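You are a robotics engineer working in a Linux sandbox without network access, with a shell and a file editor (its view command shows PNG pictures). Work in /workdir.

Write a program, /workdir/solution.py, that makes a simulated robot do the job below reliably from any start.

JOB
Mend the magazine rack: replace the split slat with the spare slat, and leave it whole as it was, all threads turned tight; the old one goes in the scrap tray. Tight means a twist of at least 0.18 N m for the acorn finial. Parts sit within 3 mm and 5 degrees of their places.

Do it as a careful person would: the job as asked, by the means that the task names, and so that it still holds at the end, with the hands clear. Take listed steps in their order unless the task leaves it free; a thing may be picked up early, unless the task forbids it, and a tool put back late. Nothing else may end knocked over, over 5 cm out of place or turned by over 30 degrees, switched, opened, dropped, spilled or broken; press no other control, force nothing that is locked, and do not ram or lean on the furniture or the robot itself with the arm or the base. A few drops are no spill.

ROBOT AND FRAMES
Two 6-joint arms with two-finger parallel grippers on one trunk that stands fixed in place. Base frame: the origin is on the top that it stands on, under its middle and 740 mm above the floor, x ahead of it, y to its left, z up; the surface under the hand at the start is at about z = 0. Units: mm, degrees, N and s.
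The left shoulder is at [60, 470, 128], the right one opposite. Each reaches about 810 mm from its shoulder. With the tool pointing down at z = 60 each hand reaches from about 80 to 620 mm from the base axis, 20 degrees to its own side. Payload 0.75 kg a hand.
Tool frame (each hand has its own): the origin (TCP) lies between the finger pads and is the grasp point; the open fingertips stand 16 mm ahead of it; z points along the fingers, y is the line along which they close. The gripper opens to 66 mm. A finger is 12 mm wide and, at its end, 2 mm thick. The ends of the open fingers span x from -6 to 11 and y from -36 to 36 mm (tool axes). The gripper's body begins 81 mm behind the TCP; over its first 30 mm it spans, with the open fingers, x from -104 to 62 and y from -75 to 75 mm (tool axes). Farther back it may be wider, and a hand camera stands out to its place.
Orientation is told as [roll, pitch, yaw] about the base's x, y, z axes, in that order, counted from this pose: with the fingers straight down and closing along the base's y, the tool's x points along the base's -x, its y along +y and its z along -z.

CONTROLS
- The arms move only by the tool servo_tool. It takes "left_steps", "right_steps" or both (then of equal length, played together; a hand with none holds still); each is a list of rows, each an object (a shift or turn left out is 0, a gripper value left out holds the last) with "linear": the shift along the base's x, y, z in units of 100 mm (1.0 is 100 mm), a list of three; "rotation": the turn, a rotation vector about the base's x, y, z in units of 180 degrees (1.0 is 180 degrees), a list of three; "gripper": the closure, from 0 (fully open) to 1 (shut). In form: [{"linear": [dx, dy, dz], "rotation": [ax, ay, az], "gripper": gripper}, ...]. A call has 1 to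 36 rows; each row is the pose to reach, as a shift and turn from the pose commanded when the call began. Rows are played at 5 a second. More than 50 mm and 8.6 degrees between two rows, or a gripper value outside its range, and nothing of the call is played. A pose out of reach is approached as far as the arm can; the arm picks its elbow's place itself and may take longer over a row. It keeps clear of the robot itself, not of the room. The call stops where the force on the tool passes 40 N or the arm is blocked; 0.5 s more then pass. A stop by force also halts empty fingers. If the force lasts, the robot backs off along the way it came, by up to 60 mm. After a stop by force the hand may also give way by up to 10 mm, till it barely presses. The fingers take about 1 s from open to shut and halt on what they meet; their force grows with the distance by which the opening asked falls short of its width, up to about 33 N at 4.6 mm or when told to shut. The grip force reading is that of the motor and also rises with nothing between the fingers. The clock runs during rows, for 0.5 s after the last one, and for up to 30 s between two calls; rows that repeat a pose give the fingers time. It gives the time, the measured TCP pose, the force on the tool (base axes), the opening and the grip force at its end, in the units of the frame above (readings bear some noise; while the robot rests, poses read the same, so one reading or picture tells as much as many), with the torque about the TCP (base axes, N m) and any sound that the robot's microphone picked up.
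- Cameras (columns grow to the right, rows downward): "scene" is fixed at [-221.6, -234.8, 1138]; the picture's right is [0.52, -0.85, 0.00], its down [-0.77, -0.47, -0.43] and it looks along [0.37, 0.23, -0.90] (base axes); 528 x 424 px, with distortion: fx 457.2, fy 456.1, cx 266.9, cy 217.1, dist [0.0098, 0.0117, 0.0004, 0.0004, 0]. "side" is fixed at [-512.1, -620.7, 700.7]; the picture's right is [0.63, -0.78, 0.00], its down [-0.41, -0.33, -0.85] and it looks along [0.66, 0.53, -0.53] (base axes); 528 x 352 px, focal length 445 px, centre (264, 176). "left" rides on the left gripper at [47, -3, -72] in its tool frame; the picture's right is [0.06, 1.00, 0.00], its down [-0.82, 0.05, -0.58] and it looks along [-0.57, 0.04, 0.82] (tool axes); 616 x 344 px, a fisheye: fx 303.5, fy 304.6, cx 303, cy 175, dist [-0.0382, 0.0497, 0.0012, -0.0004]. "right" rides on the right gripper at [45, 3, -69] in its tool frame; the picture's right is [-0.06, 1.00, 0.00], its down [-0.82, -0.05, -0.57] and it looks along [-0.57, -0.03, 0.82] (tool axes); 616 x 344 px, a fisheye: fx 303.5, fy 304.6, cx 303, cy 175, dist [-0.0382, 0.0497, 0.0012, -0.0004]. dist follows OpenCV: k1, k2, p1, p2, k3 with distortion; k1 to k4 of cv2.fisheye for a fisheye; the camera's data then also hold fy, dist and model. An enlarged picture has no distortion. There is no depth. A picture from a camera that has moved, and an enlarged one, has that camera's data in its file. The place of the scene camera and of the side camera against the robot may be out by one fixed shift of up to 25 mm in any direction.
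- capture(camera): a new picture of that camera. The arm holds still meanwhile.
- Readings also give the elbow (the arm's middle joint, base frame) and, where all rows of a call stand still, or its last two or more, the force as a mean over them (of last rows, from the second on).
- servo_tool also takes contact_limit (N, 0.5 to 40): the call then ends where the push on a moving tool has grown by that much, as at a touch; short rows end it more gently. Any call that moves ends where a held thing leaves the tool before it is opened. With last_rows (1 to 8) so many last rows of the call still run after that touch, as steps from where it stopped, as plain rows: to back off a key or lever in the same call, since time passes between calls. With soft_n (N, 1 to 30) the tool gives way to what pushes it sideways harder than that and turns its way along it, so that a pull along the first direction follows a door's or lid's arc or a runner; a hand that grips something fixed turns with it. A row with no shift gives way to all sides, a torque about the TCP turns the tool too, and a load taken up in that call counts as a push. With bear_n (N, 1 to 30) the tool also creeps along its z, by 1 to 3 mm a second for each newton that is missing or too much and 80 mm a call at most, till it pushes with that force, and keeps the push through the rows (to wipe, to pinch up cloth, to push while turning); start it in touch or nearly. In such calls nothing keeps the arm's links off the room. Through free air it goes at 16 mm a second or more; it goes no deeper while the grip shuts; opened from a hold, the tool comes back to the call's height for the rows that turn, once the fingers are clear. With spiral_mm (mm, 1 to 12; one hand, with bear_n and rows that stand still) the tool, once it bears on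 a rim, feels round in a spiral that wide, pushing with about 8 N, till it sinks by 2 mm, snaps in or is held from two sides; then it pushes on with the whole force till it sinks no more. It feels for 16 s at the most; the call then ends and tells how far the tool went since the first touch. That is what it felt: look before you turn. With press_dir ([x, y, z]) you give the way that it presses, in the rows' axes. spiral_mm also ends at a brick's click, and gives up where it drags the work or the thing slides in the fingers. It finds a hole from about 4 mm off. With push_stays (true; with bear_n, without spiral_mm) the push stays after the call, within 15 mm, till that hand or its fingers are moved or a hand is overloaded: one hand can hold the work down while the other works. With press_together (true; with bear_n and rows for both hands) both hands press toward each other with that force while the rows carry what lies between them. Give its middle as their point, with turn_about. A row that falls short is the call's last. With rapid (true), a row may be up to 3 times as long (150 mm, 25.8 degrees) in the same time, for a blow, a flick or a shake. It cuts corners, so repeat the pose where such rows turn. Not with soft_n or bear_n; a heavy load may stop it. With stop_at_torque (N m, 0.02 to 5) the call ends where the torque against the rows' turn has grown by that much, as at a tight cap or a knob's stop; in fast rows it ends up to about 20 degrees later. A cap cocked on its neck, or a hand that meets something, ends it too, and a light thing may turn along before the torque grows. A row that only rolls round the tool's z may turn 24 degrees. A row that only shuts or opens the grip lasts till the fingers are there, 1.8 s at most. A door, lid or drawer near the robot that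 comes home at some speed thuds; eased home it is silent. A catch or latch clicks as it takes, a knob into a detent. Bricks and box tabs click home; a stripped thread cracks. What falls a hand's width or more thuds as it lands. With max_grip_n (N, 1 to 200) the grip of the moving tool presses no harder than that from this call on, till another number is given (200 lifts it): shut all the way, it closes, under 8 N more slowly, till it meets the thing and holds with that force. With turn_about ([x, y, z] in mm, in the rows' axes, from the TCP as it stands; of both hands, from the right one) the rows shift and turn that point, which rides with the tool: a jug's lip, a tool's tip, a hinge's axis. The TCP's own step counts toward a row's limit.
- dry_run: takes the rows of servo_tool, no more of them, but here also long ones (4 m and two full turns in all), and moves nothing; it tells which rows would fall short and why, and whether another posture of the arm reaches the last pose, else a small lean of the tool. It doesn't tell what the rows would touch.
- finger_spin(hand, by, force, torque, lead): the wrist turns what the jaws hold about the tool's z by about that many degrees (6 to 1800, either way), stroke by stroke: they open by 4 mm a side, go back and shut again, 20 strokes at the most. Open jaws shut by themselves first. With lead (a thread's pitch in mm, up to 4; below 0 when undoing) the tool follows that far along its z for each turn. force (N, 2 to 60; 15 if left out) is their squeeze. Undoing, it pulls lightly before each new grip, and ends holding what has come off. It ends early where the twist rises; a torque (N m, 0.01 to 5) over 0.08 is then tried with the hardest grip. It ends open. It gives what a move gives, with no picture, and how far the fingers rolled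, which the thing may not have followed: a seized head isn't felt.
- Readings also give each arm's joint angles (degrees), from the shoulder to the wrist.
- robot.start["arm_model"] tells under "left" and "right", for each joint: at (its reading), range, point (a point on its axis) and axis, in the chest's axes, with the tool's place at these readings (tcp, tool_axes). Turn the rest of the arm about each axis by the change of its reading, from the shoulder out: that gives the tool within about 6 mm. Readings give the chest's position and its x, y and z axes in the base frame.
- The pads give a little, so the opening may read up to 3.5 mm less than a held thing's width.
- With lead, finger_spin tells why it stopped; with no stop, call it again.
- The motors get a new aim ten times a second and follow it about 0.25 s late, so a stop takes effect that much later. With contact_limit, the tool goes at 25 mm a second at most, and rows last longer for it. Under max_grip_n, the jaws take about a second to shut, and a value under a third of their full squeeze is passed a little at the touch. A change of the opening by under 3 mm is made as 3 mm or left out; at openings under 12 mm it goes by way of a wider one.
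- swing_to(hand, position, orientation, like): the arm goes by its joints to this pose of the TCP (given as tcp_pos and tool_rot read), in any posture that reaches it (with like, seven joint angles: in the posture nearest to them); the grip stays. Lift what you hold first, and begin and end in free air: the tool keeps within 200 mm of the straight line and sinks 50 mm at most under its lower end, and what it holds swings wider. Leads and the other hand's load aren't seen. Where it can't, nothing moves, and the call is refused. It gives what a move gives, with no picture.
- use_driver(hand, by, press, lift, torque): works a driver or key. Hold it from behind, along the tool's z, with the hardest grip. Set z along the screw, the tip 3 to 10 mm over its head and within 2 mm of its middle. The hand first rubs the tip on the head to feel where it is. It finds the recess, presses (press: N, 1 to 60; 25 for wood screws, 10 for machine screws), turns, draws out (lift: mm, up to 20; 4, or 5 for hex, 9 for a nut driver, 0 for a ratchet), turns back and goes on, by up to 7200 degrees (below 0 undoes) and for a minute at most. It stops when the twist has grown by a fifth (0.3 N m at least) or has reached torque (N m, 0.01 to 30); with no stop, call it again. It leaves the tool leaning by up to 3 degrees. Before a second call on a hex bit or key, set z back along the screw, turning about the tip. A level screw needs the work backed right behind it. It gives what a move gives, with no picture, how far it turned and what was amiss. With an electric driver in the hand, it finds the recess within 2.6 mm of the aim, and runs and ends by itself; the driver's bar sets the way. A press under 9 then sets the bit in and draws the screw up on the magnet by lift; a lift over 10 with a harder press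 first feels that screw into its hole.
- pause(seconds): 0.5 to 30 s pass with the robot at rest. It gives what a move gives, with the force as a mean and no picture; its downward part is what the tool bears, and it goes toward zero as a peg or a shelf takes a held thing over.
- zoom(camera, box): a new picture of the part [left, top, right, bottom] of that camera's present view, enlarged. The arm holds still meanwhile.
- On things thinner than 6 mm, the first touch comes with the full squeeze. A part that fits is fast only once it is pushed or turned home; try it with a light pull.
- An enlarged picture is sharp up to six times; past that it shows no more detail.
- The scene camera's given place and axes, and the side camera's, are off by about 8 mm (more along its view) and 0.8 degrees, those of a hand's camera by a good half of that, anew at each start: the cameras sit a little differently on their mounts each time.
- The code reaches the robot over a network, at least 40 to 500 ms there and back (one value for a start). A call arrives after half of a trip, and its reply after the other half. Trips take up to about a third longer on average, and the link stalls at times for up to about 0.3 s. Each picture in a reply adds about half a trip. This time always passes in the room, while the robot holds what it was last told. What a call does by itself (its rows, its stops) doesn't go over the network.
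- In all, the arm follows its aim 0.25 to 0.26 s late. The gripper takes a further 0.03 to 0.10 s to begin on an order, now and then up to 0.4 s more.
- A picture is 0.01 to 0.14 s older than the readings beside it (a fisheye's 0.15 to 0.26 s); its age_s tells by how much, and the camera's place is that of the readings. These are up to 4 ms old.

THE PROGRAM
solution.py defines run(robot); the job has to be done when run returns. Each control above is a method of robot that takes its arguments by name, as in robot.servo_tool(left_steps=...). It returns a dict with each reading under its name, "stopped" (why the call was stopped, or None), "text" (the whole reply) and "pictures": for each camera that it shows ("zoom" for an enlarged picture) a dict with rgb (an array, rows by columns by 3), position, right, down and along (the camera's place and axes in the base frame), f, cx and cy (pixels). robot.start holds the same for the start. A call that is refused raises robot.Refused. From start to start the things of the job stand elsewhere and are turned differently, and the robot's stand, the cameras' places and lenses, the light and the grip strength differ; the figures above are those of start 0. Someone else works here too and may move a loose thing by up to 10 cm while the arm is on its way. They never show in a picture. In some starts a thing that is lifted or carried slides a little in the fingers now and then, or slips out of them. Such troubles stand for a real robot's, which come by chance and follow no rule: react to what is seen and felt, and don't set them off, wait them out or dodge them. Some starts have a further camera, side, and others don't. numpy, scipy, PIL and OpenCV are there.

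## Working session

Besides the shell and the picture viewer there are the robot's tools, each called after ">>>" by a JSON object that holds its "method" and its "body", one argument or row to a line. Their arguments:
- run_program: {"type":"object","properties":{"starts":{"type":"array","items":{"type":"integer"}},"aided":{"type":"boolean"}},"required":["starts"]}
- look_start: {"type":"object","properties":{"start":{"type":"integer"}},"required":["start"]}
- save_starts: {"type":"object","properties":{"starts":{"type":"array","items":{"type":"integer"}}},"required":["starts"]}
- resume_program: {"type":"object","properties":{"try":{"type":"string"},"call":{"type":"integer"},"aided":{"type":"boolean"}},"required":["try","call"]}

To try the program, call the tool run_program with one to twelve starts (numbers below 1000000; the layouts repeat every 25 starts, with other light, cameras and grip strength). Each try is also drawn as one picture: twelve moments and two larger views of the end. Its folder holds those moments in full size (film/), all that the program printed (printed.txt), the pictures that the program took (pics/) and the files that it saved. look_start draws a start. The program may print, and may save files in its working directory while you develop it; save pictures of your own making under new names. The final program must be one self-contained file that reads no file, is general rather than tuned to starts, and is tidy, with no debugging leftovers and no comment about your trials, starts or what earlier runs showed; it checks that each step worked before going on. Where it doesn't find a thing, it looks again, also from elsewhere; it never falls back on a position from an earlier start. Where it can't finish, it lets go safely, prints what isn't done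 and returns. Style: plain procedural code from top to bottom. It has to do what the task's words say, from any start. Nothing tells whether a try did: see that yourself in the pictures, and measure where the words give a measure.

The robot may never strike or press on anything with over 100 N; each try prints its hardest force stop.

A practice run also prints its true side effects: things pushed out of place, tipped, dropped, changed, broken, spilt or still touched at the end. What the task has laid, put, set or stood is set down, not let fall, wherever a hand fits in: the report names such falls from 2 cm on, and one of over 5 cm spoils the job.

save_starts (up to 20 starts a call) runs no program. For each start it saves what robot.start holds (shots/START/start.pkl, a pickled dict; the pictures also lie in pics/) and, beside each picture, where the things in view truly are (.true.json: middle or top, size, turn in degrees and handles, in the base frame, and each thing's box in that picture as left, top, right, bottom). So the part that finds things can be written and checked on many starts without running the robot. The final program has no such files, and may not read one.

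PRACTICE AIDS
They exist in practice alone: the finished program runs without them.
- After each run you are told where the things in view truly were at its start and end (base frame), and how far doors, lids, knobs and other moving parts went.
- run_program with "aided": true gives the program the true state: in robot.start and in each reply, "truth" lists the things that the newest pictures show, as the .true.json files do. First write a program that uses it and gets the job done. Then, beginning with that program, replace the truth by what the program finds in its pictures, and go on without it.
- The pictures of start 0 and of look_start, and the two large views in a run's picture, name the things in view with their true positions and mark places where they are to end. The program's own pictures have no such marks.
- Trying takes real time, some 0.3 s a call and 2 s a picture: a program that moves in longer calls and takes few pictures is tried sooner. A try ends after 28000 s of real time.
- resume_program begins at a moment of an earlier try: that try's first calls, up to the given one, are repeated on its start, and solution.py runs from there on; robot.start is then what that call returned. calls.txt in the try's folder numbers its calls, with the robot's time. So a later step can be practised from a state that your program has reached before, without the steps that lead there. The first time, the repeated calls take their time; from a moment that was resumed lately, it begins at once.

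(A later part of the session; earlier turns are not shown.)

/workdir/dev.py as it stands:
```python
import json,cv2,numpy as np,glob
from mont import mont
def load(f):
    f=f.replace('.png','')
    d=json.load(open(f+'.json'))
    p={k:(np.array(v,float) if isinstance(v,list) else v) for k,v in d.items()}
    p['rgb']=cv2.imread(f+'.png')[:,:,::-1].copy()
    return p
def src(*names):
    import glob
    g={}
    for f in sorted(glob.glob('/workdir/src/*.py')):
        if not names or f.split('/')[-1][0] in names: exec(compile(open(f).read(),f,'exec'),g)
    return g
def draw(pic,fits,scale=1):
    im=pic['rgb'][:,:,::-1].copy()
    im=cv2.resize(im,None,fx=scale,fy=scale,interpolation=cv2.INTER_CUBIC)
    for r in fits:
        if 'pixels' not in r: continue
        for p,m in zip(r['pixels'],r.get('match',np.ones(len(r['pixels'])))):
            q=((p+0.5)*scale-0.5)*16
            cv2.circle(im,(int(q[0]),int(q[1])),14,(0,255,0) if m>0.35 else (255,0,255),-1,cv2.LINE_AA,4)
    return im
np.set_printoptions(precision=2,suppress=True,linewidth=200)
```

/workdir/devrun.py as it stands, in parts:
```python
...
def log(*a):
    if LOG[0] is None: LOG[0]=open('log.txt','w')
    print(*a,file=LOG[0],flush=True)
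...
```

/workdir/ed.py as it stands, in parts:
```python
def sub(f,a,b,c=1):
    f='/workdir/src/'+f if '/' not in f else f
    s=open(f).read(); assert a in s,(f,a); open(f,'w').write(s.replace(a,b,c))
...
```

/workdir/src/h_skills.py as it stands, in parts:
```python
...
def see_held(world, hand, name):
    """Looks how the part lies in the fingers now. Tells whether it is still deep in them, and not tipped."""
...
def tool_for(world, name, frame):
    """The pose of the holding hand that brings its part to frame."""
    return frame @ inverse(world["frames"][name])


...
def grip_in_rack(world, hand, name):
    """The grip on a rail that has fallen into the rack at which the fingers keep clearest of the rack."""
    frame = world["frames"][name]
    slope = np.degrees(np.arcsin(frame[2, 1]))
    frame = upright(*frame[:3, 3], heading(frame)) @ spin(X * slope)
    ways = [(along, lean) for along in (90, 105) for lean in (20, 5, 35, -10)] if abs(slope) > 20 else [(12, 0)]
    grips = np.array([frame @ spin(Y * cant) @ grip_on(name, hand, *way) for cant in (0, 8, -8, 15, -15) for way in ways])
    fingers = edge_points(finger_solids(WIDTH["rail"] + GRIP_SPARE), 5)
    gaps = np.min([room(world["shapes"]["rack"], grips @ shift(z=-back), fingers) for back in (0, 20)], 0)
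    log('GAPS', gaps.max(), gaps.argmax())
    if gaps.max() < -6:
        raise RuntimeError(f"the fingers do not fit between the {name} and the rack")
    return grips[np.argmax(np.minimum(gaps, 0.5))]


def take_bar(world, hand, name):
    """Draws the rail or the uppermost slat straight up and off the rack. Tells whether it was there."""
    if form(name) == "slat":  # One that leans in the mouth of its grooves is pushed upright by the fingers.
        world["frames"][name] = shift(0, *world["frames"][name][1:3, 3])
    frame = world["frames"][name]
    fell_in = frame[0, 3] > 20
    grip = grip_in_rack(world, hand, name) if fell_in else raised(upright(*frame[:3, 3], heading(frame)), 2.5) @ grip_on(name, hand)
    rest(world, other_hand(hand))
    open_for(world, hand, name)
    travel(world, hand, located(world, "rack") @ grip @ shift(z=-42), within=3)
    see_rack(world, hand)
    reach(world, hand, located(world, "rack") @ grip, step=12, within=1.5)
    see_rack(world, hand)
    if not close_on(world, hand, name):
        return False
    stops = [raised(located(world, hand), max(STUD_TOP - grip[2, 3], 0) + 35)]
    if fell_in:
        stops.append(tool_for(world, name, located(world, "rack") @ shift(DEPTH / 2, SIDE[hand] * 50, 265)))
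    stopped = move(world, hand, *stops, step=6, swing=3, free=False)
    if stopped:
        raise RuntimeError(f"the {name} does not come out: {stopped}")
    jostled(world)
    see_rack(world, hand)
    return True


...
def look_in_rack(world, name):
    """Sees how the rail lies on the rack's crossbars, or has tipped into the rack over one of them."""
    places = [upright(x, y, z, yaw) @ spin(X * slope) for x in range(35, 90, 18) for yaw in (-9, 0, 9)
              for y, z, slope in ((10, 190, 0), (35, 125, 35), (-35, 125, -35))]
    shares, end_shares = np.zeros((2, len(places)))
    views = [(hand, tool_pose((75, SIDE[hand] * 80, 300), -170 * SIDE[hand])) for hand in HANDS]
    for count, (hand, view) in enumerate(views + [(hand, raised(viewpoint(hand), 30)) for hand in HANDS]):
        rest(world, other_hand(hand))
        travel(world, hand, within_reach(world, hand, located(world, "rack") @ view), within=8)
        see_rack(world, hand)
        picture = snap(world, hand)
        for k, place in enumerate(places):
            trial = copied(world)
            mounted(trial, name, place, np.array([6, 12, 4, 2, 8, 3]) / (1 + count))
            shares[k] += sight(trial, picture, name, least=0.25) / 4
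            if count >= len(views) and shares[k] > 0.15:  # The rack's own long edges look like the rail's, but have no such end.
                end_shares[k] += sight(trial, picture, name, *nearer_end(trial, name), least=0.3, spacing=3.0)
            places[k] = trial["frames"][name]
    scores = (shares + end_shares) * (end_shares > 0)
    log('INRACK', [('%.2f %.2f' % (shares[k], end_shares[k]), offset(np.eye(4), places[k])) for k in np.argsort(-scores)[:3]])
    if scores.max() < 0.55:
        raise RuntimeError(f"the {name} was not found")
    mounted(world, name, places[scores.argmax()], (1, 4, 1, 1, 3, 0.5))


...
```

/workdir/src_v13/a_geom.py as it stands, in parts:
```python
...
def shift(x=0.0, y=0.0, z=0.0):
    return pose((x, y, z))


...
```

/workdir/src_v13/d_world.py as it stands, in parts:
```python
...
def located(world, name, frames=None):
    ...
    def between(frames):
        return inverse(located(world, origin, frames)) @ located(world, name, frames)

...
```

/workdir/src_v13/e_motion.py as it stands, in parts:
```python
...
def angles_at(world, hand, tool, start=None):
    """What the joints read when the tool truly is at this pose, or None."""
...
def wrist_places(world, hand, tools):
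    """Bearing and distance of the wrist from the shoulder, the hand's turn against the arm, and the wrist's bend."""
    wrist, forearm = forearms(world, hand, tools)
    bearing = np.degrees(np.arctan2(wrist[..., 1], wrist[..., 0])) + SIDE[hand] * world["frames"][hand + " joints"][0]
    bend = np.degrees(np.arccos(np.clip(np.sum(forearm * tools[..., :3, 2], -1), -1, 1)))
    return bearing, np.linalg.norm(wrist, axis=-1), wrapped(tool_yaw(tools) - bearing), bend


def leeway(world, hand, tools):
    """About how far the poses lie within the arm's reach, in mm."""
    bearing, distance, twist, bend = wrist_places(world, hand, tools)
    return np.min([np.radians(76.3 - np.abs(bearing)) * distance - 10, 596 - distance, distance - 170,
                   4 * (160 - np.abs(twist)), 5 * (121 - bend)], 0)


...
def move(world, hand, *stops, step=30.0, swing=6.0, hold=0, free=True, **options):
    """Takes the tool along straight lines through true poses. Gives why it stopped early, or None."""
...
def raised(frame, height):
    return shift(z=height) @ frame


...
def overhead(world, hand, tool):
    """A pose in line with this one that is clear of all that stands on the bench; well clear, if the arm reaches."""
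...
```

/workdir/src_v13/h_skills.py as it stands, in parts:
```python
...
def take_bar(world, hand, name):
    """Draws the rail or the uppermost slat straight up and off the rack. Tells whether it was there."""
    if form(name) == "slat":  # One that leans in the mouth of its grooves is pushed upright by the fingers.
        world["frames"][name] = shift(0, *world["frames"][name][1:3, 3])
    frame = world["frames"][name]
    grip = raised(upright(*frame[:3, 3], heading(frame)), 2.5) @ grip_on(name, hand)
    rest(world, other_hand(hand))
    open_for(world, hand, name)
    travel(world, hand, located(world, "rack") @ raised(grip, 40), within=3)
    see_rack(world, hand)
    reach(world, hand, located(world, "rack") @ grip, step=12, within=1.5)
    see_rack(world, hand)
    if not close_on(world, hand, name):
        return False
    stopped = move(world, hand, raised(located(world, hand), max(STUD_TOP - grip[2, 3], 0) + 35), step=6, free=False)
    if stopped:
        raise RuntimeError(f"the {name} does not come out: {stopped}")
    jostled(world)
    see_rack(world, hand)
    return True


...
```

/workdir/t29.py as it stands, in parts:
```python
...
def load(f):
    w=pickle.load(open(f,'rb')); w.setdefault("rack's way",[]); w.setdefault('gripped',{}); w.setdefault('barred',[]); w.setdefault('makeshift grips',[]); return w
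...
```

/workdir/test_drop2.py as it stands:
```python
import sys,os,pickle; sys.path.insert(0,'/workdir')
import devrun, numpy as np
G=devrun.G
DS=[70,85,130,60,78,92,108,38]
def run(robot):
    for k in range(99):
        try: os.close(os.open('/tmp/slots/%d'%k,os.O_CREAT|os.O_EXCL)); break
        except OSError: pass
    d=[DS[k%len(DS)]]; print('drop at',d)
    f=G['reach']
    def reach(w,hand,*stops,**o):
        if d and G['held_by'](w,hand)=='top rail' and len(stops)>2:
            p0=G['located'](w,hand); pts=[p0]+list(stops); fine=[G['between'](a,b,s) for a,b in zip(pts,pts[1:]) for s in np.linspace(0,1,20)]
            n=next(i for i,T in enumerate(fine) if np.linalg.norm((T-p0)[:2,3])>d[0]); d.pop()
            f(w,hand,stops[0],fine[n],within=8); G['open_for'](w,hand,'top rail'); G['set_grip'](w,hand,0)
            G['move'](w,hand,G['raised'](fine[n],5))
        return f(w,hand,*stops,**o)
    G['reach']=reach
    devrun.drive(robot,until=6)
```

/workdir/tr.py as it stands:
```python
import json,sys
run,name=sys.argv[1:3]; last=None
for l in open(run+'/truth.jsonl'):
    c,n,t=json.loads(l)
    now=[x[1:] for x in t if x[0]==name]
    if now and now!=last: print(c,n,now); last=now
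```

```bash
cd /workdir && for s in 208 203 211 216 205 224; do echo == $s; grep "INRACK\|GAPS" runs/049_start$s/log.txt | head -2 | cut -c1-260; done; grep -A28 INRACK runs/049_start208/log.txt | cut -c1-190 | tail -28; python3 tr.py runs/049_start208 "magazine rack" | tail -5;  grep -A22 -m1 GAPS runs/049_start203/log.txt | cut -c1-190
```

```text
== 208
INRACK [('0.35 0.35', array([ 65.25,  30.17, 120.52,  35.08,  -1.37,  -0.12])), ('0.35 0.35', array([ 65.26,  30.18, 120.64,  35.04,  -1.36,  -0.11])), ('0.35 0.35', array([ 65.23,  30.22, 120.22,  35.19,  -1.37,  -0.13]))]
GAPS -0.26087952 39
== 203
INRACK [('0.44 0.45', array([100.6 ,  35.25, 123.93,  35.1 ,   0.44,  -0.  ])), ('0.34 0.40', array([ 69.71,  39.71, 123.04,  36.27,  -1.6 ,  -0.08])), ('0.35 0.39', array([ 69.7 ,  39.79, 123.29,  36.2 ,  -1.56,  -0.07]))]
GAPS -4.556839 27
== 211
INRACK [('0.00 0.00', array([ 35.,  10., 190.,   0.,   0.,  -9.])), ('0.19 0.00', array([ 25.48,  41.05, 136.31,  36.04,   6.63,   0.97])), ('0.07 0.00', array([ 37.26, -35.57, 125.15, -34.91,   3.15,  -9.05]))]
INRACK [('0.00 0.00', array([ 35.,  10., 190.,   0.,   0.,  -9.])), ('0.18 0.00', array([ 25.62,  41.32, 136.02,  36.14,   6.39,   0.8 ])), ('0.06 0.00', array([ 36.99, -35.44, 125.08, -34.91,   3.12,  -8.99]))]
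== 216
INRACK [('0.39 0.47', array([ 83.37,  31.9 , 118.93,  36.04,  -1.7 ,  -0.48])), ('0.39 0.46', array([ 83.4 ,  31.57, 119.39,  35.82,  -1.67,  -0.45])), ('0.38 0.46', array([ 83.44,  31.16, 119.89,  35.59,  -1.68,  -0.42]))]
GAPS -6.76532 37
== 205
INRACK [('0.41 0.48', array([ 88.04,  39.42, 122.33,  36.24,  -1.71,  -0.25])), ('0.42 0.40', array([ 87.78,  37.73, 126.05,  35.59,   1.51,   0.87])), ('0.20 0.38', array([ 89.63,  18.58, 190.99,   0.22,   1.99,   1.09]))]
GAPS -6.4091187 33
== 224
INRACK [('0.38 0.00', array([ 27.76,   0.13, 193.54,   1.64,   0.1 ,  -0.93])), ('0.00 0.00', array([ 35.  ,  35.  , 125.  ,  34.93,  -2.75,  -8.72])), ('0.07 0.00', array([ 36.91, -35.23, 124.93, -34.9 ,   3.11,  -8.93]))]
INRACK [('0.38 0.00', array([ 27.94,  -0.56, 193.64,   1.44,   0.06,  -0.8 ])), ('0.00 0.00', array([ 35.  ,  35.  , 125.  ,  34.93,  -2.75,  -8.72])), ('0.00 0.00', array([ 35.  , -35.  , 125.  , -34.93,   2.75,  -8.72]))]
GAPS -0.26087952 39
mv 610 r [ 250. -400.  340.] err [-2.2 -1.2  2. ] [-0.  -0.6 -0.1] dq [ 0.  -0.6  0.1 -0.2  0.   0.1] F [5.6, 2.5, 4.5] o 65.9  
mv 616 l [245.7  74.6 224.5] err [-0.1 -0.3 -2.6] [-0.2 -0.  -0.2] dq [ 0.1 -0.3  0.9  0.2 -0.8  0.3] F [-5.6, 15.3, -5.0] o 55.7  
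  see 325 left camera f303 rack share 0.46 n 163 step [ 0.   -0.21 -0.07 -0.02  0.02 -0.05] sur 0.5 sd [0.23 0.29 0.28 0.08 0.1  0.08] 
mv 619 l [257.   94.7 189.4] err [-1.  -1.7 -5. ] [ 0.2  0.3 -0.1] dq [ 0.1  0.5  0.2  0.3 -0.4  0.2] F [4.9, -17.9, 2.7] o 55.7  
mv 620 l [257.   94.7 189.4] err [ 1.2 -1.4  2.2] [ 0.   0.1 -0.1] dq [-0.1  0.4 -1.1 -0.1  0.6 -0.6] F [1.4, -1.0, -5.5] o 55.7  
mv 621 l [257.   94.7 189.4] err [-0.  -0.9  1.6] [-0.4  0.1  0.2] dq [-0.1  0.1 -0.5  0.3  0.2  0.1] F [4.8, -17.8, 2.6] o 55.7  
mv 622 l [257.   94.7 189.4] err [-1.9 -1.1  0.1] [-0.5  0.1 -0.2] dq [ 0.2 -0.3  0.3  0.2 -0.4  0.2] F [5.5, -18.9, 1.8] o 55.7  
  see 326 left camera f303 rack share 0.50 n 128 step [-0.17 -0.09  0.11 -0.06  0.04  0.04] sur 0.7 sd [0.23 0.3  0.28 0.09 0.11 0.07] 
mv 630 l [256.1 139.5 275.9] err [-0.   1.1  0. ] [ 0.4 -0.1 -0.2] dq [ 0.1  0.  -0.  -0.3  0.3 -0.1] F [7.2, -10.7, 4.3] o 31.2  
  see 327 left camera f303 rack share 0.44 n 106 step [ 0.08 -0.15  0.07  0.01  0.   -0.02] sur 0.2 sd [0.37 0.39 0.33 0.09 0.11 0.09] 
mv 640 l [490.  375.1  88.6] err [ 0.9  3.7 -3.2] [0.2 0.1 0.4] dq [-0.4  0.3  0.2 -0.2 -0.4  0. ] F [1.2, 2.6, 5.1] o 31.2  
mv 641 l [490.  375.1  88.6] err [ 0.6  3.5 -1.7] [0.3 0.3 0.5] dq [-0.4  0.3 -0.1 -0.2  0.1  0.3] F [2.1, 2.5, -7.0] o 31.2  
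  see 328 left camera f303 top rail share 0.09 n 7 step [-0.06 -0.02  0.08  0.46 -0.07  0.08] sur 0.5 sd [0.37 4.43 1.93 0.89 1.07 0.17] REJECTED
  see 329 left camera f303 top rail share 0.19 n 16 step [ 0.07  0.84 -5.77  6.63  0.1  -0.04] sur 1.2 sd [0.35 7.41 2.85 1.12 1.03 0.15] REJECTED
  see 330 left camera f303 top rail share 0.56 n 56 step [ -0.13  -2.08 -28.93  15.29   0.12  -0.07] sur 2.8 sd [0.24 0.4  0.56 0.23 0.89 0.15] 
HELD True [  8.66  -0.05  -0.16  -0.02 -15.15  -0.07]
mv 643 l [489.9 383.7  32. ] err [-1.   5.4 -2.5] [0.5 0.3 0.4] dq [-0.5  0.1  0.3 -0.5 -0.1  0.1] F [1.8, 1.7, 3.1] o 31.2  
mv 644 l [489.9 383.7  32. ] err [1.4 3.8 0.7] [-0.  -0.3  0.1] dq [-0.5 -0.  -0.1  0.1 -0.  -0.5] F [-3.2, 2.5, -3.4] o 31.2  
mv 646 l [489.9 383.7  32. ] err [1.4 2.5 0.5] [0.1 0.  0.6] dq [-0.3  0.  -0.2 -0.1  0.   0.4] F [6.0, 3.0, -2.1] o 31.2  
mv 647 l [489.9 383.7  32. ] err [1.2 2.4 0.4] [0.1 0.1 0.7] dq [-0.3  0.  -0.2 -0.1  0.1  0.5] F [6.8, 3.5, -1.6] o 31.2  
mv 649 l [489.9 383.7  14.5] err [0.3 2.5 4.4] [-0.3  0.4  0.9] dq [-0.5 -0.4 -0.3  0.1  0.9  0.7] F [-2.8, 3.4, 13.8] o 31.2  
mv 650 l [490.3 386.3  18.9] err [0.1 0.2 0.1] [-0.2 -0.1  0.1] dq [-0.1 -0.   0.1  0.3 -0.1 -0.2] F [6.2, 1.5, 7.4] o 31.2  
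mv 653 l [492.7 386.7  74.1] err [0.7 0.  0.9] [ 0.5 -0.3 -0.1] dq [ 0.2 -0.1 -0.1 -0.5 -0.1  0.3] F [0.8, -0.4, -6.3] o 55.3  
  see 331 left camera f303 top rail share 0.41 n 34 step [ 0.53  1.04 -0.46  0.04  0.01  0.19] sur 0.7 sd [0.26 2.92 0.72 0.18 0.19 0.15] 
   there top rail 2.0
SAVED step06 clock 653.1
   at call 315
187 81 [[[261.0, -20.0, 125.0], -90.0, 0]]
190 81 [[[261.0, -20.0, 125.0], -91.0, 0]]
191 81 [[[260.0, -19.0, 125.0], -91.0, 0]]
304 327 [[[376.0, -1.0, 125.0], -110.0, 0]]
308 330 [[[376.0, -2.0, 125.0], -110.0, 0]]
GAPS -4.556839 27
mv 620 r [ 250. -400.  340.] err [-2.4  1.   2.5] [ 0.1 -0.4  0.3] dq [ 0.5 -0.4 -0.2  0.   0.2  0.1] F [4.6, 2.6, 3.2] o 66.0  
Traceback (most recent call last):
  File "/workdir/src/i_job.py", line 161, in persist
    step(world, *details)
    ~~~~^^^^^^^^^^^^^^^^^
  File "/workdir/src/i_job.py", line 75, in take_off
    park(world, take(world, name))
                ~~~~^^^^^^^^^^^^^
  File "/workdir/src/i_job.py", line 18, in take
    if (unscrew if kind(name) == "finial" else take_bar)(world, hand, posture):
       ~~~~~~~~~~~~~~~~~~~~~~~~~~~~~~~~~~~~~~~~~~~~~~~~~^^^^^^^^^^^^^^^^^^^^^^
  File "/workdir/src/h_skills.py", line 426, in take_bar
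    travel(world, hand, located(world, "rack") @ grip @ shift(z=-42), within=3)
    ~~~~~~^^^^^^^^^^^^^^^^^^^^^^^^^^^^^^^^^^^^^^^^^^^^^^^^^^^^^^^^^^^^^^^^^^^^^
  File "/workdir/src/e_motion.py", line 208, in travel
    reach(world, hand, *stops, goal, **options)
    ~~~~~^^^^^^^^^^^^^^^^^^^^^^^^^^^^^^^^^^^^^^
  File "solution.py", line 17, in reach
    return f(w,hand,*stops,**o)
  File "/workdir/src/e_motion.py", line 172, in reach
    give_up(world, hand, stops[-1], stopped)
    ~~~~~~~^^^^^^^^^^^^^^^^^^^^^^^^^^^^^^^^^
```

```bash
cd /workdir && python3 - <<'E'
from ed import sub
sub('h_skills.py','''    ways = [(along, lean) for along in (90, 105) for lean in (20, 5, 35, -10)] if abs(slope) > 20 else [(12, 0)]
''','''    ways = [(90, lean) for lean in (20, 5, 35, -10)] if abs(slope) > 20 else [(12, 0)]
''')
sub('h_skills.py','''    log('GAPS', gaps.max(), gaps.argmax())
''','''    gaps = np.minimum(gaps, leeway(world, hand, located(world, "rack") @ grips @ shift(z=-42)) - 8)
    log('GAPS', gaps.max(), gaps.argmax())
''')
sub('h_skills.py','''    scores = (shares + end_shares) * (end_shares > 0)
''','''    scores = (shares + end_shares) * (end_shares > 0) * [1 - 0.3 * (place[0, 3] > DEPTH - 32) for place in places]
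''')
sub('h_skills.py','''    stops = [raised(located(world, hand), max(STUD_TOP - grip[2, 3], 0) + 35)]
    if fell_in:
        stops.append(tool_for(world, name, located(world, "rack") @ shift(DEPTH / 2, SIDE[hand] * 50, 265)))
    stopped = move(world, hand, *stops, step=6, swing=3, free=False)
    if stopped:
''','''    stopped = move(world, hand, raised(located(world, hand), max(STUD_TOP - grip[2, 3], 0) + 35), step=6, free=False)
    for height in (265, 290) * int(fell_in):  # It is levelled over the opening, as it may sag in the fingers.
        level = located(world, "rack") @ shift(DEPTH / 2, SIDE[hand] * 50, height)
        stopped = stopped or move(world, hand, tool_for(world, name, level), step=6, swing=3, free=False)
        see_held(world, hand, name)
    if stopped:
''')
E
diff src_v13/h_skills.py src/h_skills.py | head -60; rm -rf /tmp/slots/*; sed -i 's/^DS=.*/DS=[70,78,60,100]/' test_drop2.py && cp test_drop2.py solution.py
```

```text
401a402,417
> def grip_in_rack(world, hand, name):
>     """The grip on a rail that has fallen into the rack at which the fingers keep clearest of the rack."""
>     frame = world["frames"][name]
>     slope = np.degrees(np.arcsin(frame[2, 1]))
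>     frame = upright(*frame[:3, 3], heading(frame)) @ spin(X * slope)
>     ways = [(90, lean) for lean in (20, 5, 35, -10)] if abs(slope) > 20 else [(12, 0)]
>     grips = np.array([frame @ spin(Y * cant) @ grip_on(name, hand, *way) for cant in (0, 8, -8, 15, -15) for way in ways])
>     fingers = edge_points(finger_solids(WIDTH["rail"] + GRIP_SPARE), 5)
>     gaps = np.min([room(world["shapes"]["rack"], grips @ shift(z=-back), fingers) for back in (0, 20)], 0)
>     gaps = np.minimum(gaps, leeway(world, hand, located(world, "rack") @ grips @ shift(z=-42)) - 8)
>     log('GAPS', gaps.max(), gaps.argmax())
>     if gaps.max() < -6:
>         raise RuntimeError(f"the fingers do not fit between the {name} and the rack")
>     return grips[np.argmax(np.minimum(gaps, 0.5))]
> 
> 
407c423,424
<     grip = raised(upright(*frame[:3, 3], heading(frame)), 2.5) @ grip_on(name, hand)
---
>     fell_in = frame[0, 3] > 20
>     grip = grip_in_rack(world, hand, name) if fell_in else raised(upright(*frame[:3, 3], heading(frame)), 2.5) @ grip_on(name, hand)
410c427
<     travel(world, hand, located(world, "rack") @ raised(grip, 40), within=3)
---
>     travel(world, hand, located(world, "rack") @ grip @ shift(z=-42), within=3)
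416a434,437
>     for height in (265, 290) * int(fell_in):  # It is levelled over the opening, as it may sag in the fingers.
>         level = located(world, "rack") @ shift(DEPTH / 2, SIDE[hand] * 50, height)
>         stopped = stopped or move(world, hand, tool_for(world, name, level), step=6, swing=3, free=False)
>         see_held(world, hand, name)
442c463
<         places = [(0, 206, 0), (0, 218, -5), (0, 218, 5), (-6, 229, 0), (6, 229, 0), (35, 190, 0), (60, 190, 0)]
---
>         places = [(0, 206, 0), (0, 218, -5), (0, 218, 5), (-6, 229, 0), (6, 229, 0)]
466c487
<         if share > best and trial["frames"][posture][2, 3] > min(seat[2, 3], 188) - 4:
---
>         if share > best and trial["frames"][posture][2, 3] > seat[2, 3] - 4:
470a492,523
> def nearer_end(world, name):
>     """The end of a bar that is nearer to the newest picture's camera, and the other pieces of the bar."""
>     frame, (middle, *ends) = relation(world, "picture", name)[0], PIECES[kind(name)]
>     near, far = sorted(ends, key=lambda piece: np.linalg.norm(carry(frame, piece["ends"].mean((0, 1)))))
>     return [near], [middle, far]
> 
> 
> def look_in_rack(world, name):
>     """Sees how the rail lies on the rack's crossbars, or has tipped into the rack over one of them."""
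>     places = [upright(x, y, z, yaw) @ spin(X * slope) for x in range(35, 90, 18) for yaw in (-9, 0, 9)
>               for y, z, slope in ((10, 190, 0), (35, 125, 35), (-35, 125, -35))]
>     shares, end_shares = np.zeros((2, len(places)))
>     views = [(hand, tool_pose((75, SIDE[hand] * 80, 300), -170 * SIDE[hand])) for hand in HANDS]
>     for count, (hand, view) in enumerate(views + [(hand, raised(viewpoint(hand), 30)) for hand in HANDS]):
>         rest(world, other_hand(hand))
>         travel(world, hand, within_reach(world, hand, located(world, "rack") @ view), within=8)
>         see_rack(world, hand)
>         picture = snap(world, hand)
>         for k, place in enumerate(places):
>             trial = copied(world)
```

>>> {"method": "run_program", "body": {
  "starts": [208,203,219,202],
  "aided": true
}}

```text
start 208: the program ran to its end; ended at 621 s after 307 calls; force stops 0; side effects: wr frame was pushed out of place; wr rail is still touched; picture: runs/050_start208/film.png
truly, at the start (base frame, mm): ash slat middle [128.0, -50.0, 56.0], turned -90.0 degrees; ash slat middle [128.0, -50.0, 81.0], turned -90.0 degrees; spare slat middle [248.0, -274.0, 12.0], turned 168.0 degrees; ash slat middle [128.0, -50.0, 131.0], turned -90.0 degrees; ash slat middle [128.0, -50.0, 156.0], turned -90.0 degrees; ash slat middle [128.0, -50.0, 181.0], turned -90.0 degrees; top rail middle [128.0, -50.0, 204.0], turned -90.0 degrees; acorn finial middle [128.0, 86.0, 231.0], turned -90.0 degrees; acorn finial middle [128.0, -186.0, 231.0], turned -90.0 degrees; split slat middle [128.0, -50.0, 106.0], turned -90.0 degrees; scrap top [180.0, 260.0, 4.0], turned -90.0 degrees; magazine rack middle [191.0, -50.0, 125.0], turned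 -90.0 degrees; leaflet middle [520.0, -453.0, 133.0], turned -89.0 degrees; scrap tray middle [180.0, 260.0, 18.0], turned -90.0 degrees
truly, at the end (base frame, mm): ash slat middle [191.0, -20.0, 56.0], turned -89.0 degrees; ash slat middle [191.0, -20.0, 81.0], turned -89.0 degrees; spare slat middle [248.0, -274.0, 12.0], turned 168.0 degrees; ash slat middle [191.0, -20.0, 131.0], turned -89.0 degrees; ash slat middle [191.0, -20.0, 156.0], turned -89.0 degrees; ash slat middle [191.0, -20.0, 181.0], turned -89.0 degrees; top rail middle [219.0, -1.0, 123.0], turned -91.0 degrees; acorn finial middle [405.0, 254.0, 19.0], turned 153.0 degrees; acorn finial middle [355.0, -353.0, 19.0], turned 103.0 degrees; split slat middle [191.0, -20.0, 106.0], turned -89.0 degrees; scrap top [180.0, 260.0, 4.0], turned -90.0 degrees; magazine rack middle [254.0, -19.0, 125.0], turned -89.0 degrees; scrap tray middle [180.0, 260.0, 18.0], turned -90.0 degrees; leaflet middle [520.0, -453.0, 133.0], turned -89.0 degrees
drop at [100]
Trying to take off the top rail: the top rail slipped out of the fingers
Trying to take off the top rail: the top rail does not come out: out of reach
Trying to take off the top rail: the left arm could not move on: out of reach
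Trying to take off the top rail: the left arm could not move on: out of reach
Trying to take off the top rail: the left arm could not move on: out of reach
Trying to take off the top rail: the left arm could not move on: out of reach
Trying to take off the top rail: the left arm could not move on: out of reach
Trying to take off the top rail: the left arm could not move on: out of reach
until 6 call 307

start 203: the program ran to its end; ended at 694 s after 358 calls; force stops 0; side effects: wr frame was pushed out of place; picture: runs/050_start203/film.png
truly, at the start (base frame, mm): ash slat middle [78.0, -50.0, 56.0], turned -90.0 degrees; ash slat middle [78.0, -50.0, 81.0], turned -90.0 degrees; spare slat middle [122.0, -317.0, 12.0], turned -175.0 degrees; ash slat middle [78.0, -50.0, 131.0], turned -90.0 degrees; ash slat middle [78.0, -50.0, 156.0], turned -90.0 degrees; ash slat middle [78.0, -50.0, 181.0], turned -90.0 degrees; top rail middle [78.0, -50.0, 204.0], turned -90.0 degrees; acorn finial middle [78.0, 86.0, 231.0], turned -90.0 degrees; acorn finial middle [78.0, -186.0, 231.0], turned -90.0 degrees; split slat middle [78.0, -50.0, 106.0], turned -90.0 degrees; scrap top [130.0, 260.0, 4.0], turned -90.0 degrees; leaflet middle [458.0, -313.0, 133.0], turned -94.0 degrees; carpenter pencil middle [539.0, 457.0, 4.0], turned -84.0 degrees; magazine rack middle [141.0, -50.0, 125.0], turned -90.0 degrees; scrap tray middle [130.0, 260.0, 18.0], turned -90.0 degrees
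truly, at the end (base frame, mm): ash slat middle [215.0, -12.0, 56.0], turned -97.0 degrees; ash slat middle [215.0, -12.0, 81.0], turned -97.0 degrees; spare slat middle [301.0, -356.0, 12.0], turned 90.0 degrees; ash slat middle [214.0, -12.0, 131.0], turned -97.0 degrees; ash slat middle [214.0, -12.0, 156.0], turned -97.0 degrees; ash slat middle [214.0, -12.0, 181.0], turned -97.0 degrees; top rail middle [497.0, 279.0, 8.0], turned -90.0 degrees; acorn finial middle [405.0, 263.0, 19.0], turned 145.0 degrees; acorn finial middle [249.0, -276.0, 19.0], turned 10.0 degrees; split slat middle [215.0, -12.0, 106.0], turned -97.0 degrees; scrap top [130.0, 260.0, 4.0], turned -90.0 degrees; carpenter pencil middle [539.0, 457.0, 4.0], turned -84.0 degrees; magazine rack middle [277.0, -19.0, 125.0], turned -97.0 degrees; leaflet middle [458.0, -313.0, 133.0], turned -94.0 degrees; scrap tray middle [130.0, 260.0, 18.0], turned -90.0 degrees
drop at [70]
Trying to take off the top rail: the top rail slipped out of the fingers
Trying to take off the top rail: the rack is not where it was
until 6 call 358

start 219: the program ran to its end; ended at 654 s after 338 calls; force stops 0; side effects: wr frame was pushed out of place; picture: runs/050_start219/film.png
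truly, at the start (base frame, mm): ash slat middle [128.0, -50.0, 56.0], turned -90.0 degrees; ash slat middle [128.0, -50.0, 81.0], turned -90.0 degrees; spare slat middle [125.0, -290.0, 12.0], turned -21.0 degrees; ash slat middle [128.0, -50.0, 131.0], turned -90.0 degrees; ash slat middle [128.0, -50.0, 156.0], turned -90.0 degrees; ash slat middle [128.0, -50.0, 181.0], turned -90.0 degrees; top rail middle [128.0, -50.0, 204.0], turned -90.0 degrees; acorn finial middle [128.0, 86.0, 231.0], turned -90.0 degrees; acorn finial middle [128.0, -186.0, 231.0], turned -90.0 degrees; split slat middle [128.0, -50.0, 106.0], turned -90.0 degrees; scrap top [180.0, 260.0, 4.0], turned -90.0 degrees; leaflet middle [507.0, -424.0, 133.0], turned -92.0 degrees; magazine rack middle [191.0, -50.0, 125.0], turned -90.0 degrees; scrap tray middle [180.0, 260.0, 18.0], turned -90.0 degrees
truly, at the end (base frame, mm): ash slat middle [198.0, -20.0, 56.0], turned -89.0 degrees; ash slat middle [198.0, -20.0, 81.0], turned -89.0 degrees; spare slat middle [360.0, -357.0, 12.0], turned -90.0 degrees; ash slat middle [198.0, -20.0, 131.0], turned -89.0 degrees; ash slat middle [198.0, -20.0, 156.0], turned -89.0 degrees; ash slat middle [198.0, -20.0, 181.0], turned -89.0 degrees; top rail middle [489.0, 270.0, 8.0], turned -89.0 degrees; acorn finial middle [396.0, 262.0, 19.0], turned 148.0 degrees; acorn finial middle [310.0, -265.0, 19.0], turned 11.0 degrees; split slat middle [198.0, -20.0, 106.0], turned -89.0 degrees; scrap top [180.0, 260.0, 4.0], turned -90.0 degrees; carpenter pencil middle [589.0, 457.0, 4.0], turned -84.0 degrees; scrap tray middle [180.0, 260.0, 18.0], turned -90.0 degrees; leaflet middle [507.0, -424.0, 133.0], turned -92.0 degrees; magazine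 rack middle [261.0, -19.0, 125.0], turned -89.0 degrees
drop at [60]
Trying to take off the top rail: the top rail slipped out of the fingers
until 6 call 338

start 202: the program ran to its end; ended at 624 s after 312 calls; force stops 0; side effects: wr frame was pushed out of place; picture: runs/050_start202/film.png
truly, at the start (base frame, mm): ash slat middle [78.0, -50.0, 56.0], turned -90.0 degrees; ash slat middle [78.0, -50.0, 81.0], turned -90.0 degrees; spare slat middle [140.0, -295.0, 12.0], turned 5.0 degrees; ash slat middle [78.0, -50.0, 131.0], turned -90.0 degrees; ash slat middle [78.0, -50.0, 156.0], turned -90.0 degrees; ash slat middle [78.0, -50.0, 181.0], turned -90.0 degrees; top rail middle [78.0, -50.0, 204.0], turned -90.0 degrees; acorn finial middle [78.0, 86.0, 231.0], turned -90.0 degrees; acorn finial middle [78.0, -186.0, 231.0], turned -90.0 degrees; split slat middle [78.0, -50.0, 106.0], turned -90.0 degrees; scrap top [130.0, 260.0, 4.0], turned -90.0 degrees; leaflet middle [469.0, -336.0, 133.0], turned -91.0 degrees; magazine rack middle [141.0, -50.0, 125.0], turned -90.0 degrees; carpenter pencil middle [539.0, 457.0, 4.0], turned -84.0 degrees; scrap tray middle [130.0, 260.0, 18.0], turned -90.0 degrees
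truly, at the end (base frame, mm): ash slat middle [233.0, -22.0, 56.0], turned -82.0 degrees; ash slat middle [233.0, -22.0, 81.0], turned -82.0 degrees; spare slat middle [140.0, -295.0, 12.0], turned 5.0 degrees; ash slat middle [233.0, -22.0, 131.0], turned -82.0 degrees; ash slat middle [233.0, -22.0, 156.0], turned -82.0 degrees; ash slat middle [233.0, -22.0, 181.0], turned -82.0 degrees; top rail middle [487.0, 270.0, 8.0], turned -90.0 degrees; acorn finial middle [398.0, 260.0, 19.0], turned 146.0 degrees; acorn finial middle [319.0, -269.0, 19.0], turned -169.0 degrees; split slat middle [233.0, -22.0, 106.0], turned -82.0 degrees; scrap top [130.0, 260.0, 4.0], turned -90.0 degrees; carpenter pencil middle [539.0, 457.0, 4.0], turned -84.0 degrees; leaflet middle [477.0, -337.0, 133.0], turned -93.0 degrees; scrap tray middle [130.0, 260.0, 18.0], turned -90.0 degrees; magazine rack middle [295.0, -13.0, 125.0], turned -82.0 degrees
drop at [78]
Trying to take off the top rail: the top rail slipped out of the fingers
until 6 call 312
```

```bash
cd /workdir && for s in 208 202 203; do echo == $s; grep -A24 -m1 "INRACK" runs/050_start$s/log.txt | grep -v "^  File\|^    \|Traceback" | cut -c1-200; done; grep -A16 "does not come out" runs/050_start208/log.txt | tail -14 | cut -c1-160
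```

```text
== 208
INRACK [('0.34 0.42', array([ 31.64,  22.08, 118.72,  33.71,  -0.47,  -2.23])), ('0.34 0.41', array([ 31.48,  22.12, 117.88,  34.02,  -0.4 ,  -2.28])), ('0.07 0.00', array([ 37.22, -35.38, 125.02, -34
GAPS -4.388463020324707 13
mv 602 r [ 250. -400.  340.] err [-2.3 -0.6  1. ] [ 0.  -0.7 -0.3] dq [ 0.2 -0.7  0.4 -0.2 -0.3  0.5] F [3.6, 1.9, 3.3] o 65.9  
mv 608 l [235.5  65.9 217. ] err [ 0.9  3.  -3.8] [-0.1 -0.1  0.1] dq [-0.2 -1.   2.3 -0.2 -1.5 -0.4] F [-7.4, 14.3, -6.7] o 55.7  
mv 609 l [235.5  65.9 217. ] err [-0.8  1.  -4.5] [ 1.   0.3 -0.1] dq [ 0.1  0.4  0.4 -0.1  0.3 -0. ] F [-7.6, 15.3, -7.4] o 55.7  
mv 610 l [235.5  65.9 217. ] err [ 0.  -3.7 -0.4] [-0.9 -0.2  0.1] dq [ 0.1  0.1 -0.3  0.3 -0.7  0.2] F [4.2, -8.9, -0.5] o 55.7  
mv 612 l [235.5  65.9 217. ] err [-0.3  1.5 -4.2] [ 0.6  0.3 -0.2] dq [-0.   0.   0.9 -0.1 -0.2 -0.3] F [6.5, -15.7, 2.5] o 55.7  
  see 299 left camera f303 rack share 0.49 n 159 step [ 0.17  0.13  0.17  0.04  0.04 -0.04] sur 0.8 sd [0.22 0.23 0.25 0.07 0.09 0.06] 
mv 614 l [225.7  75.5 177.3] err [4.3 0.7 1.9] [-0.2 -0.   0.3] dq [-0.5  0.1 -0.5 -0.   0.3 -0.2] F [10.9, -15.8, 6.1] o 55.3  
mv 615 l [225.7  75.5 177.3] err [4.2 1.2 1.7] [-0.5 -0.4  0.7] dq [-0.5 -0.4  0.2 -0.1 -0.4  0.1] F [11.3, -16.0, 8.9] o 55.1  
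mv 616 l [225.7  75.5 177.3] err [2.2 0.3 1.6] [ 0.1 -0.2 -0.1] dq [-0.1  0.2 -0.6 -0.3  0.4 -0.2] F [-3.4, 12.5, -1.8] o 55.3  
mv 617 l [225.7  75.5 177.3] err [1.1 0.1 0.4] [-0.   0.1 -0.1] dq [-0.1  0.1 -0.3 -0.   0.2 -0.2] F [11.9, -14.3, 6.8] o 55.1  
  see 300 left camera f303 rack share 0.31 n 82 step [-0.99  0.49  0.15 -0.01  0.08  0.  ] sur 1.8 sd [0.28 0.24 0.32 0.08 0.12 0.08] 
  see 301 left camera f303 rack share 0.50 n 131 step [-2.32 -0.31  0.08  0.01 -0.    0.63] sur 0.5 sd [0.21 0.23 0.25 0.07 0.1  0.08] 
  see 302 left camera f303 top rail share 0.18 n 13 step [-0.08  0.06  0.02  0.28 -0.05  0.08] sur 0.5 sd [0.33 4.38 1.22 0.59 1.08 0.16] REJECTED
  see 303 left camera f303 top rail share 0.26 n 19 step [ 0.14  0.86  7.52 -3.25  0.05  0.14] sur 1.4 sd [0.25 6.93 0.75 0.42 1.08 0.13] 
  see 304 left camera f303 top rail share 0.25 n 18 step [ 0.    4.53  8.06 -3.62  0.02  0.08] sur 0.9 sd [ 0.23 13.12  0.83  0.49  1.08  0.13] 
HELD True [-0.27  0.08  2.78  0.01  3.2   0.06]
  see 305 left camera f303 top rail share 0.27 n 20 step [-0.01  0.43  0.63 -0.3  -0.02  0.01] sur 0.3 sd [0.22 6.65 0.77 0.41 1.07 0.11] 
  see 306 left camera f303 top rail share 0.25 n 18 step [-0.06  0.99  1.03 -0.47 -0.01 -0.02] sur 0.3 sd [0.22 8.57 0.89 0.47 1.07 0.11] 
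  see 307 left camera f303 top rail share 0.25 n 19 step [-0.04  3.42  0.98 -0.45 -0.02 -0.01] sur 0.2 sd [ 0.22 13.89  0.9   0.49  1.07  0.11] 
HELD True [-0.66  0.09  3.04  0.02  3.46  0.06]
== 202
INRACK [('0.31 0.37', array([ 69.33,  29.77, 118.31,  35.72,  -1.37,  -0.93])), ('0.31 0.32', array([ 69.37,  29.88, 119.81,  34.72,  -0.97,  -0.71])), ('0.31 0.31', array([ 69.47,  30.09, 119.77,  34
GAPS -0.8654999732971191 17
mv 584 r [ 250. -400.  340.] err [-2.4 -1.1  1.9] [ 0.3 -0.3 -0.2] dq [-0.3 -0.6  0.   0.2  0.1 -0.1] F [4.0, 2.9, 4.0] o 65.9  
mv 590 l [252.   69.5 218.6] err [-1.4 -2.3 -5.5] [ 0.3  0.5 -0. ] dq [ 0.1  0.6  0.   0.4 -0.2  0.2] F [5.7, -16.3, 4.6] o 54.7  
mv 591 l [252.   69.5 218.6] err [-1.4 -0.9  0.1] [-0.3  0.3 -0.1] dq [ 0.1 -0.1  0.   0.4 -0.2  0.1] F [3.8, -13.1, 2.6] o 54.7  
  see 300 left camera f303 rack share 0.51 n 209 step [ 0.38 -0.41  0.09 -0.02  0.07  0.13] sur 1.2 sd [0.2  0.22 0.2  0.07 0.09 0.05] 
mv 594 l [262.4  79.9 179.2] err [-0.4 -1.2 -1.5] [-0.1  0.1 -0.2] dq [ 0.1  0.2  0.   0.1 -0.2 -0.1] F [4.0, -13.3, 2.5] o 54.7  
mv 595 l [262.4  79.9 179.2] err [-0.4  0.7 -0.2] [0.2 0.2 0. ] dq [-0.  -0.   0.1  0.1  0.1 -0.1] F [1.2, -3.6, -3.2] o 54.7  
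  see 301 left camera f303 rack share 0.44 n 122 step [ 0.03 -0.21 -0.22 -0.03  0.02  0.1 ] sur 1.0 sd [0.2  0.2  0.21 0.06 0.1  0.07] 
mv 600 l [262.2  80.7 258.2] err [-0.2  0.  -1.4] [-0.2 -0.1 -0.4] dq [ 0.1 -0.4  0.9  0.  -0.7 -0.1] F [-4.3, 12.5, -7.6] o 32.6  
mv 603 l [255.9 123.7 275.2] err [-0.6  1.  -0.2] [ 0.3 -0.1 -0.4] dq [ 0.1 -0.   0.  -0.2  0.3 -0.3] F [6.5, -9.5, 3.8] o 32.6  
  see 302 left camera f303 top rail share 0.44 n 32 step [ 0.32  0.3   2.4  -2.19  0.08  0.01] sur 1.7 sd [0.25 4.32 0.71 0.39 1.08 0.13] 
HELD True [-0.91 -0.17 -0.76 -0.03  1.83 -0.03]
mv 605 l [255.7 123.1 301.3] err [ 0.5  1.6 -1.6] [-0.1 -0.1  0.2] dq [-0.2 -0.4  0.8 -0.  -0.5 -0.1] F [-5.0, 7.1, -7.3] o 31.4  
  see 303 left camera f303 top rail share 0.14 n 8 step [ 0.   -0.19 -0.31  0.64  0.09 -0.07] sur 0.6 sd [0.27 4.49 0.73 0.39 1.07 0.15] REJECTED
  see 304 left camera f303 top rail share 0.16 n 9 step [-0.07 -1.7  -0.12  0.88  0.06 -0.06] sur 0.4 sd [0.26 7.23 0.85 0.46 1.07 0.15] REJECTED
  see 305 left camera f303 top rail share 0.18 n 10 step [-0.07 -9.79 -0.69  1.24  0.06 -0.05] sur 0.6 sd [ 0.27 14.38  1.25  0.61  1.07  0.15] REJECTED
HELD False [-0.91 -0.17 -0.76 -0.03  1.83 -0.03]
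  see 306 left camera f303 rack share 0.31 n 62 step [-0.1   0.11 -0.1  -0.02 -0.01 -0.06] sur 0.3 sd [0.46 0.58 0.35 0.09 0.12 0.11] 
  see 307 left camera f303 rack share 0.31 n 63 step [-0.1   0.12 -0.1  -0.02 -0.02 -0.06] sur 0.3 sd [0.46 0.59 0.35 0.09 0.12 0.11] 
  see 308 left camera f303 rack share 0.31 n 63 step [-0.1   0.12 -0.1  -0.02 -0.02 -0.06] sur 0.3 sd [0.46 0.59 0.35 0.09 0.12 0.11] 
mv 615 l [489.8 360.3  89.1] err [0.3 1.5 1.6] [ 0.1 -0.4 -0.4] dq [-0.2 -0.2  0.  -0.1  0.  -0.6] F [0.1, 1.3, 3.1] o 31.4  
  see 309 left camera f303 top rail share 0.10 n 7 step [ 0.06 -0.54  1.63  2.98  0.09 -0.03] sur 1.2 sd [0.3  4.72 1.03 0.46 1.05 0.15] REJECTED
  see 310 left camera f303 top rail share 0.15 n 10 step [ 0.03  0.79 -4.01  6.38  0.02  0.  ] sur 1.0 sd [0.31 7.51 1.37 0.29 0.98 0.15] REJECTED
  see 311 left camera f303 top rail share 0.15 n 11 step [ 0.02  0.49 -4.04  6.41 -0.01  0.01] sur 0.7 sd [ 0.31 17.55  3.07  0.54  0.98  0.15] REJECTED
== 203
INRACK [('0.43 0.49', array([ 64.54,  33.91, 121.79,  35.62,  -2.09,  -0.14])), ('0.43 0.49', array([ 64.52,  34.01, 121.54,  35.71,  -2.12,  -0.16])), ('0.43 0.49', array([ 64.54,  33.93, 121.74,  35
GAPS -0.5482940673828125 17
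mv 617 r [ 250. -400.  340.] err [-1.8 -0.1  2.8] [ 0.3 -0.8 -0.3] dq [ 0.1 -0.6 -0.1  0.  -0.1  0.4] F [6.0, 2.1, 4.9] o 66.0  
mv 622 l [257.2  66.1 222. ] err [ 0.5 -2.  -5.9] [ 0.  0. -0.] dq [ 0.   0.4  0.5  0.1 -0.8  0.3] F [6.2, -17.0, 5.1] o 55.0  
mv 624 l [257.2  66.1 222. ] err [-0.1 -0.5 -0.4] [ 0.  0. -0.] dq [ 0.   0.1 -0.1  0.   0.  -0. ] F [0.9, -2.0, -5.1] o 55.0  
  see 324 left camera f303 rack share 0.52 n 220 step [ 0.53 -0.26  0.09 -0.03  0.02  0.22] sur 1.5 sd [0.19 0.23 0.21 0.06 0.08 0.05] 
mv 626 l [268.3  75.7 182.7] err [-0.9 -0.9 -1.7] [ 0.   0.4 -0.2] dq [ 0.   0.2 -0.   0.3 -0.1 -0.2] F [5.2, -14.3, 2.9] o 55.0  
mv 626 l [268.3  75.7 182.7] err [-0.5 -0.2 -1.1] [-0.  -0.   0.1] dq [ 0.1  0.   0.1  0.  -0.1  0.2] F [5.6, -14.8, 1.4] o 55.0  
  see 325 left camera f303 rack share 0.52 n 154 step [ 0.32 -0.53 -0.09 -0.04 -0.    0.18] sur 1.6 sd [0.19 0.19 0.19 0.06 0.1  0.06] 
mv 632 l [268.   76.  257.6] err [-0.8 -0.9 -1.3] [0.1 0.4 0.1] dq [-0.   0.3 -0.2  0.3  0.2 -0. ] F [-5.2, 13.8, -9.1] o 32.6  
mv 635 l [270.3 114.4 275. ] err [-0.7  0.1  0.6] [ 0.5 -0.2 -0. ] dq [ 0.3  0.1 -0.4 -0.6  0.5  0.3] F [7.2, -10.4, 5.0] o 31.2  
  see 326 left camera f303 top rail share 0.14 n 9 step [ 0.08 -0.41  1.1  -0.38  0.05 -0.  ] sur 0.6 sd [0.3  4.35 0.61 0.31 1.06 0.19] REJECTED
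  see 327 left camera f303 top rail share 0.14 n 9 step [ 0.11 -0.47  1.35 -0.31  0.05 -0.01] sur 0.4 sd [0.3  7.24 0.7  0.39 1.06 0.2 ] REJECTED
  see 328 left camera f303 top rail share 0.15 n 8 step [ 0.07 -1.24 10.48  3.11  0.03 -0.01] sur 0.9 sd [ 0.33 16.83  1.68  0.42  1.06  0.19] REJECTED
HELD False [0. 0. 0. 0. 0. 0.]
mv 637 l [270.3 114.4 300. ] err [-1.  -0.3 -0.8] [ 0.6  0.1 -0.3] dq [ 0.3  0.3 -0.3 -0.3  0.6  0. ] F [-6.2, 8.1, -8.5] o 31.2  
  see 329 left camera f303 top rail share 0.17 n 11 step [-0.18  0.05  1.35  1.32 -0.01  0.02] sur 0.9 sd [0.31 4.59 0.67 0.32 1.05 0.21] REJECTED
  see 330 left camera f303 top rail share 0.20 n 12 step [ 0.08  0.32  2.31  1.65  0.11 -0.1 ] sur 0.7 sd [0.3  7.41 0.75 0.36 1.05 0.21] REJECTED
  see 331 left camera f303 top rail share 0.20 n 11 step [ 0.1   1.77  2.44  1.61  0.1  -0.08] sur 0.6 sd [ 0.31 16.76  1.35  0.65  1.05  0.22] REJECTED
HELD False [0. 0. 0. 0. 0. 0.]
  see 332 left camera f303 rack share 0.24 n 50 step [-0.43  0.42 -0.04 -0.01  0.   -0.17] sur 0.5 sd [0.49 0.59 0.4  0.1  0.12 0.13] REJECTED
  see 333 left camera f303 rack share 0.24 n 49 step [-0.42  0.47 -0.04 -0.01 -0.   -0.18] sur 0.2 sd [0.49 0.62 0.4  0.1  0.13 0.13] REJECTED
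  see 334 left camera f303 rack share 0.24 n 49 step [-0.42  0.47 -0.04 -0.01 -0.   -0.18] sur 0.2 sd [0.49 0.62 0.4  0.1  0.13 0.13] REJECTED
  File "/workdir/src/i_job.py", line 160, in persist
    recover(world)
    ~~~~~~~^^^^^^^
  File "/workdir/src/i_job.py", line 146, in recover
    clear_hands(world)
    ~~~~~~~~~~~^^^^^^^
  File "/workdir/src/i_job.py", line 135, in clear_hands
    rest(world, hand)
    ~~~~^^^^^^^^^^^^^
  File "/workdir/src/h_skills.py", line 27, in rest
    travel(world, hand, tool, within=15)
    ~~~~~~^^^^^^^^^^^^^^^^^^^^^^^^^^^^^^
  File "/workdir/src/e_motion.py", line 208, in travel
    reach(world, hand, *stops, goal, **options)
```

```bash
cd /workdir && cat > t48.py <<'E'
import devrun, numpy as np, pickle
G=devrun.G; G['TRACE']=lambda *a:None; G['log']=print; globals().update(G)
w=pickle.load(open('runs/050_start208/step06.pkl','rb'))
print(w['angles']['left'], w['models']['left']['range'])
T=located(w,'left'); print(T, wrist_places(w,'left',T))
O=overhead(w,'left',T); print(O, wrist_places(w,'left',O))
a=w['angles']['left']
for s in np.linspace(0,1,8):
    a=angles_at(w,'left',between(T,O,s),a); print(a)
print(w['frames']['left joints'])
E
python3 t48.py
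```

```text
[ 64.45  27.38  62.96   9.63 107.03 -20.9 ] [[-175.0, 175.0], [-104.0, 70.0], [0.0, 0.0], [2.0, 178.0], [-175.0, 175.0], [-105.0, 126.0], [-175.0, 175.0]]
[[ -0.04   0.97  -0.23 217.5 ]
 [  0.97   0.1    0.24  72.67]
 [  0.25  -0.22  -0.94 176.39]
 [  0.     0.     0.     1.  ]] (np.float64(-64.31821417682556), np.float64(544.7818516315663), np.float64(-19.750992589697262), np.float64(108.53221407749072))
[[ -0.05   0.98  -0.2  194.14]
 [  0.98   0.09   0.18 121.36]
 [  0.19  -0.19  -0.96 290.  ]
 [  0.     0.     0.     1.  ]] (np.float64(-64.44767756867203), np.float64(551.5896428845457), np.float64(-20.403250497228726), np.float64(120.16767865451722))
[ 64.45  27.38  62.96   9.63 107.03 -20.9 ]
[ 64.47  25.12  63.41   9.68 108.25 -20.72]
[ 64.5   23.    63.57   9.73 109.63 -20.53]
[ 64.52  21.02  63.43   9.79 111.16 -20.31]
[ 64.55  19.19  63.01   9.87 112.82 -20.07]
[ 64.58  17.52  62.3    9.97 114.62 -19.81]
[ 64.61  16.02  61.28  10.08 116.55 -19.52]
[ 64.64  14.69  59.95  10.21 118.62 -19.19]
[ 0.88 -0.24  0.34 -3.02  0.25  1.43]
```

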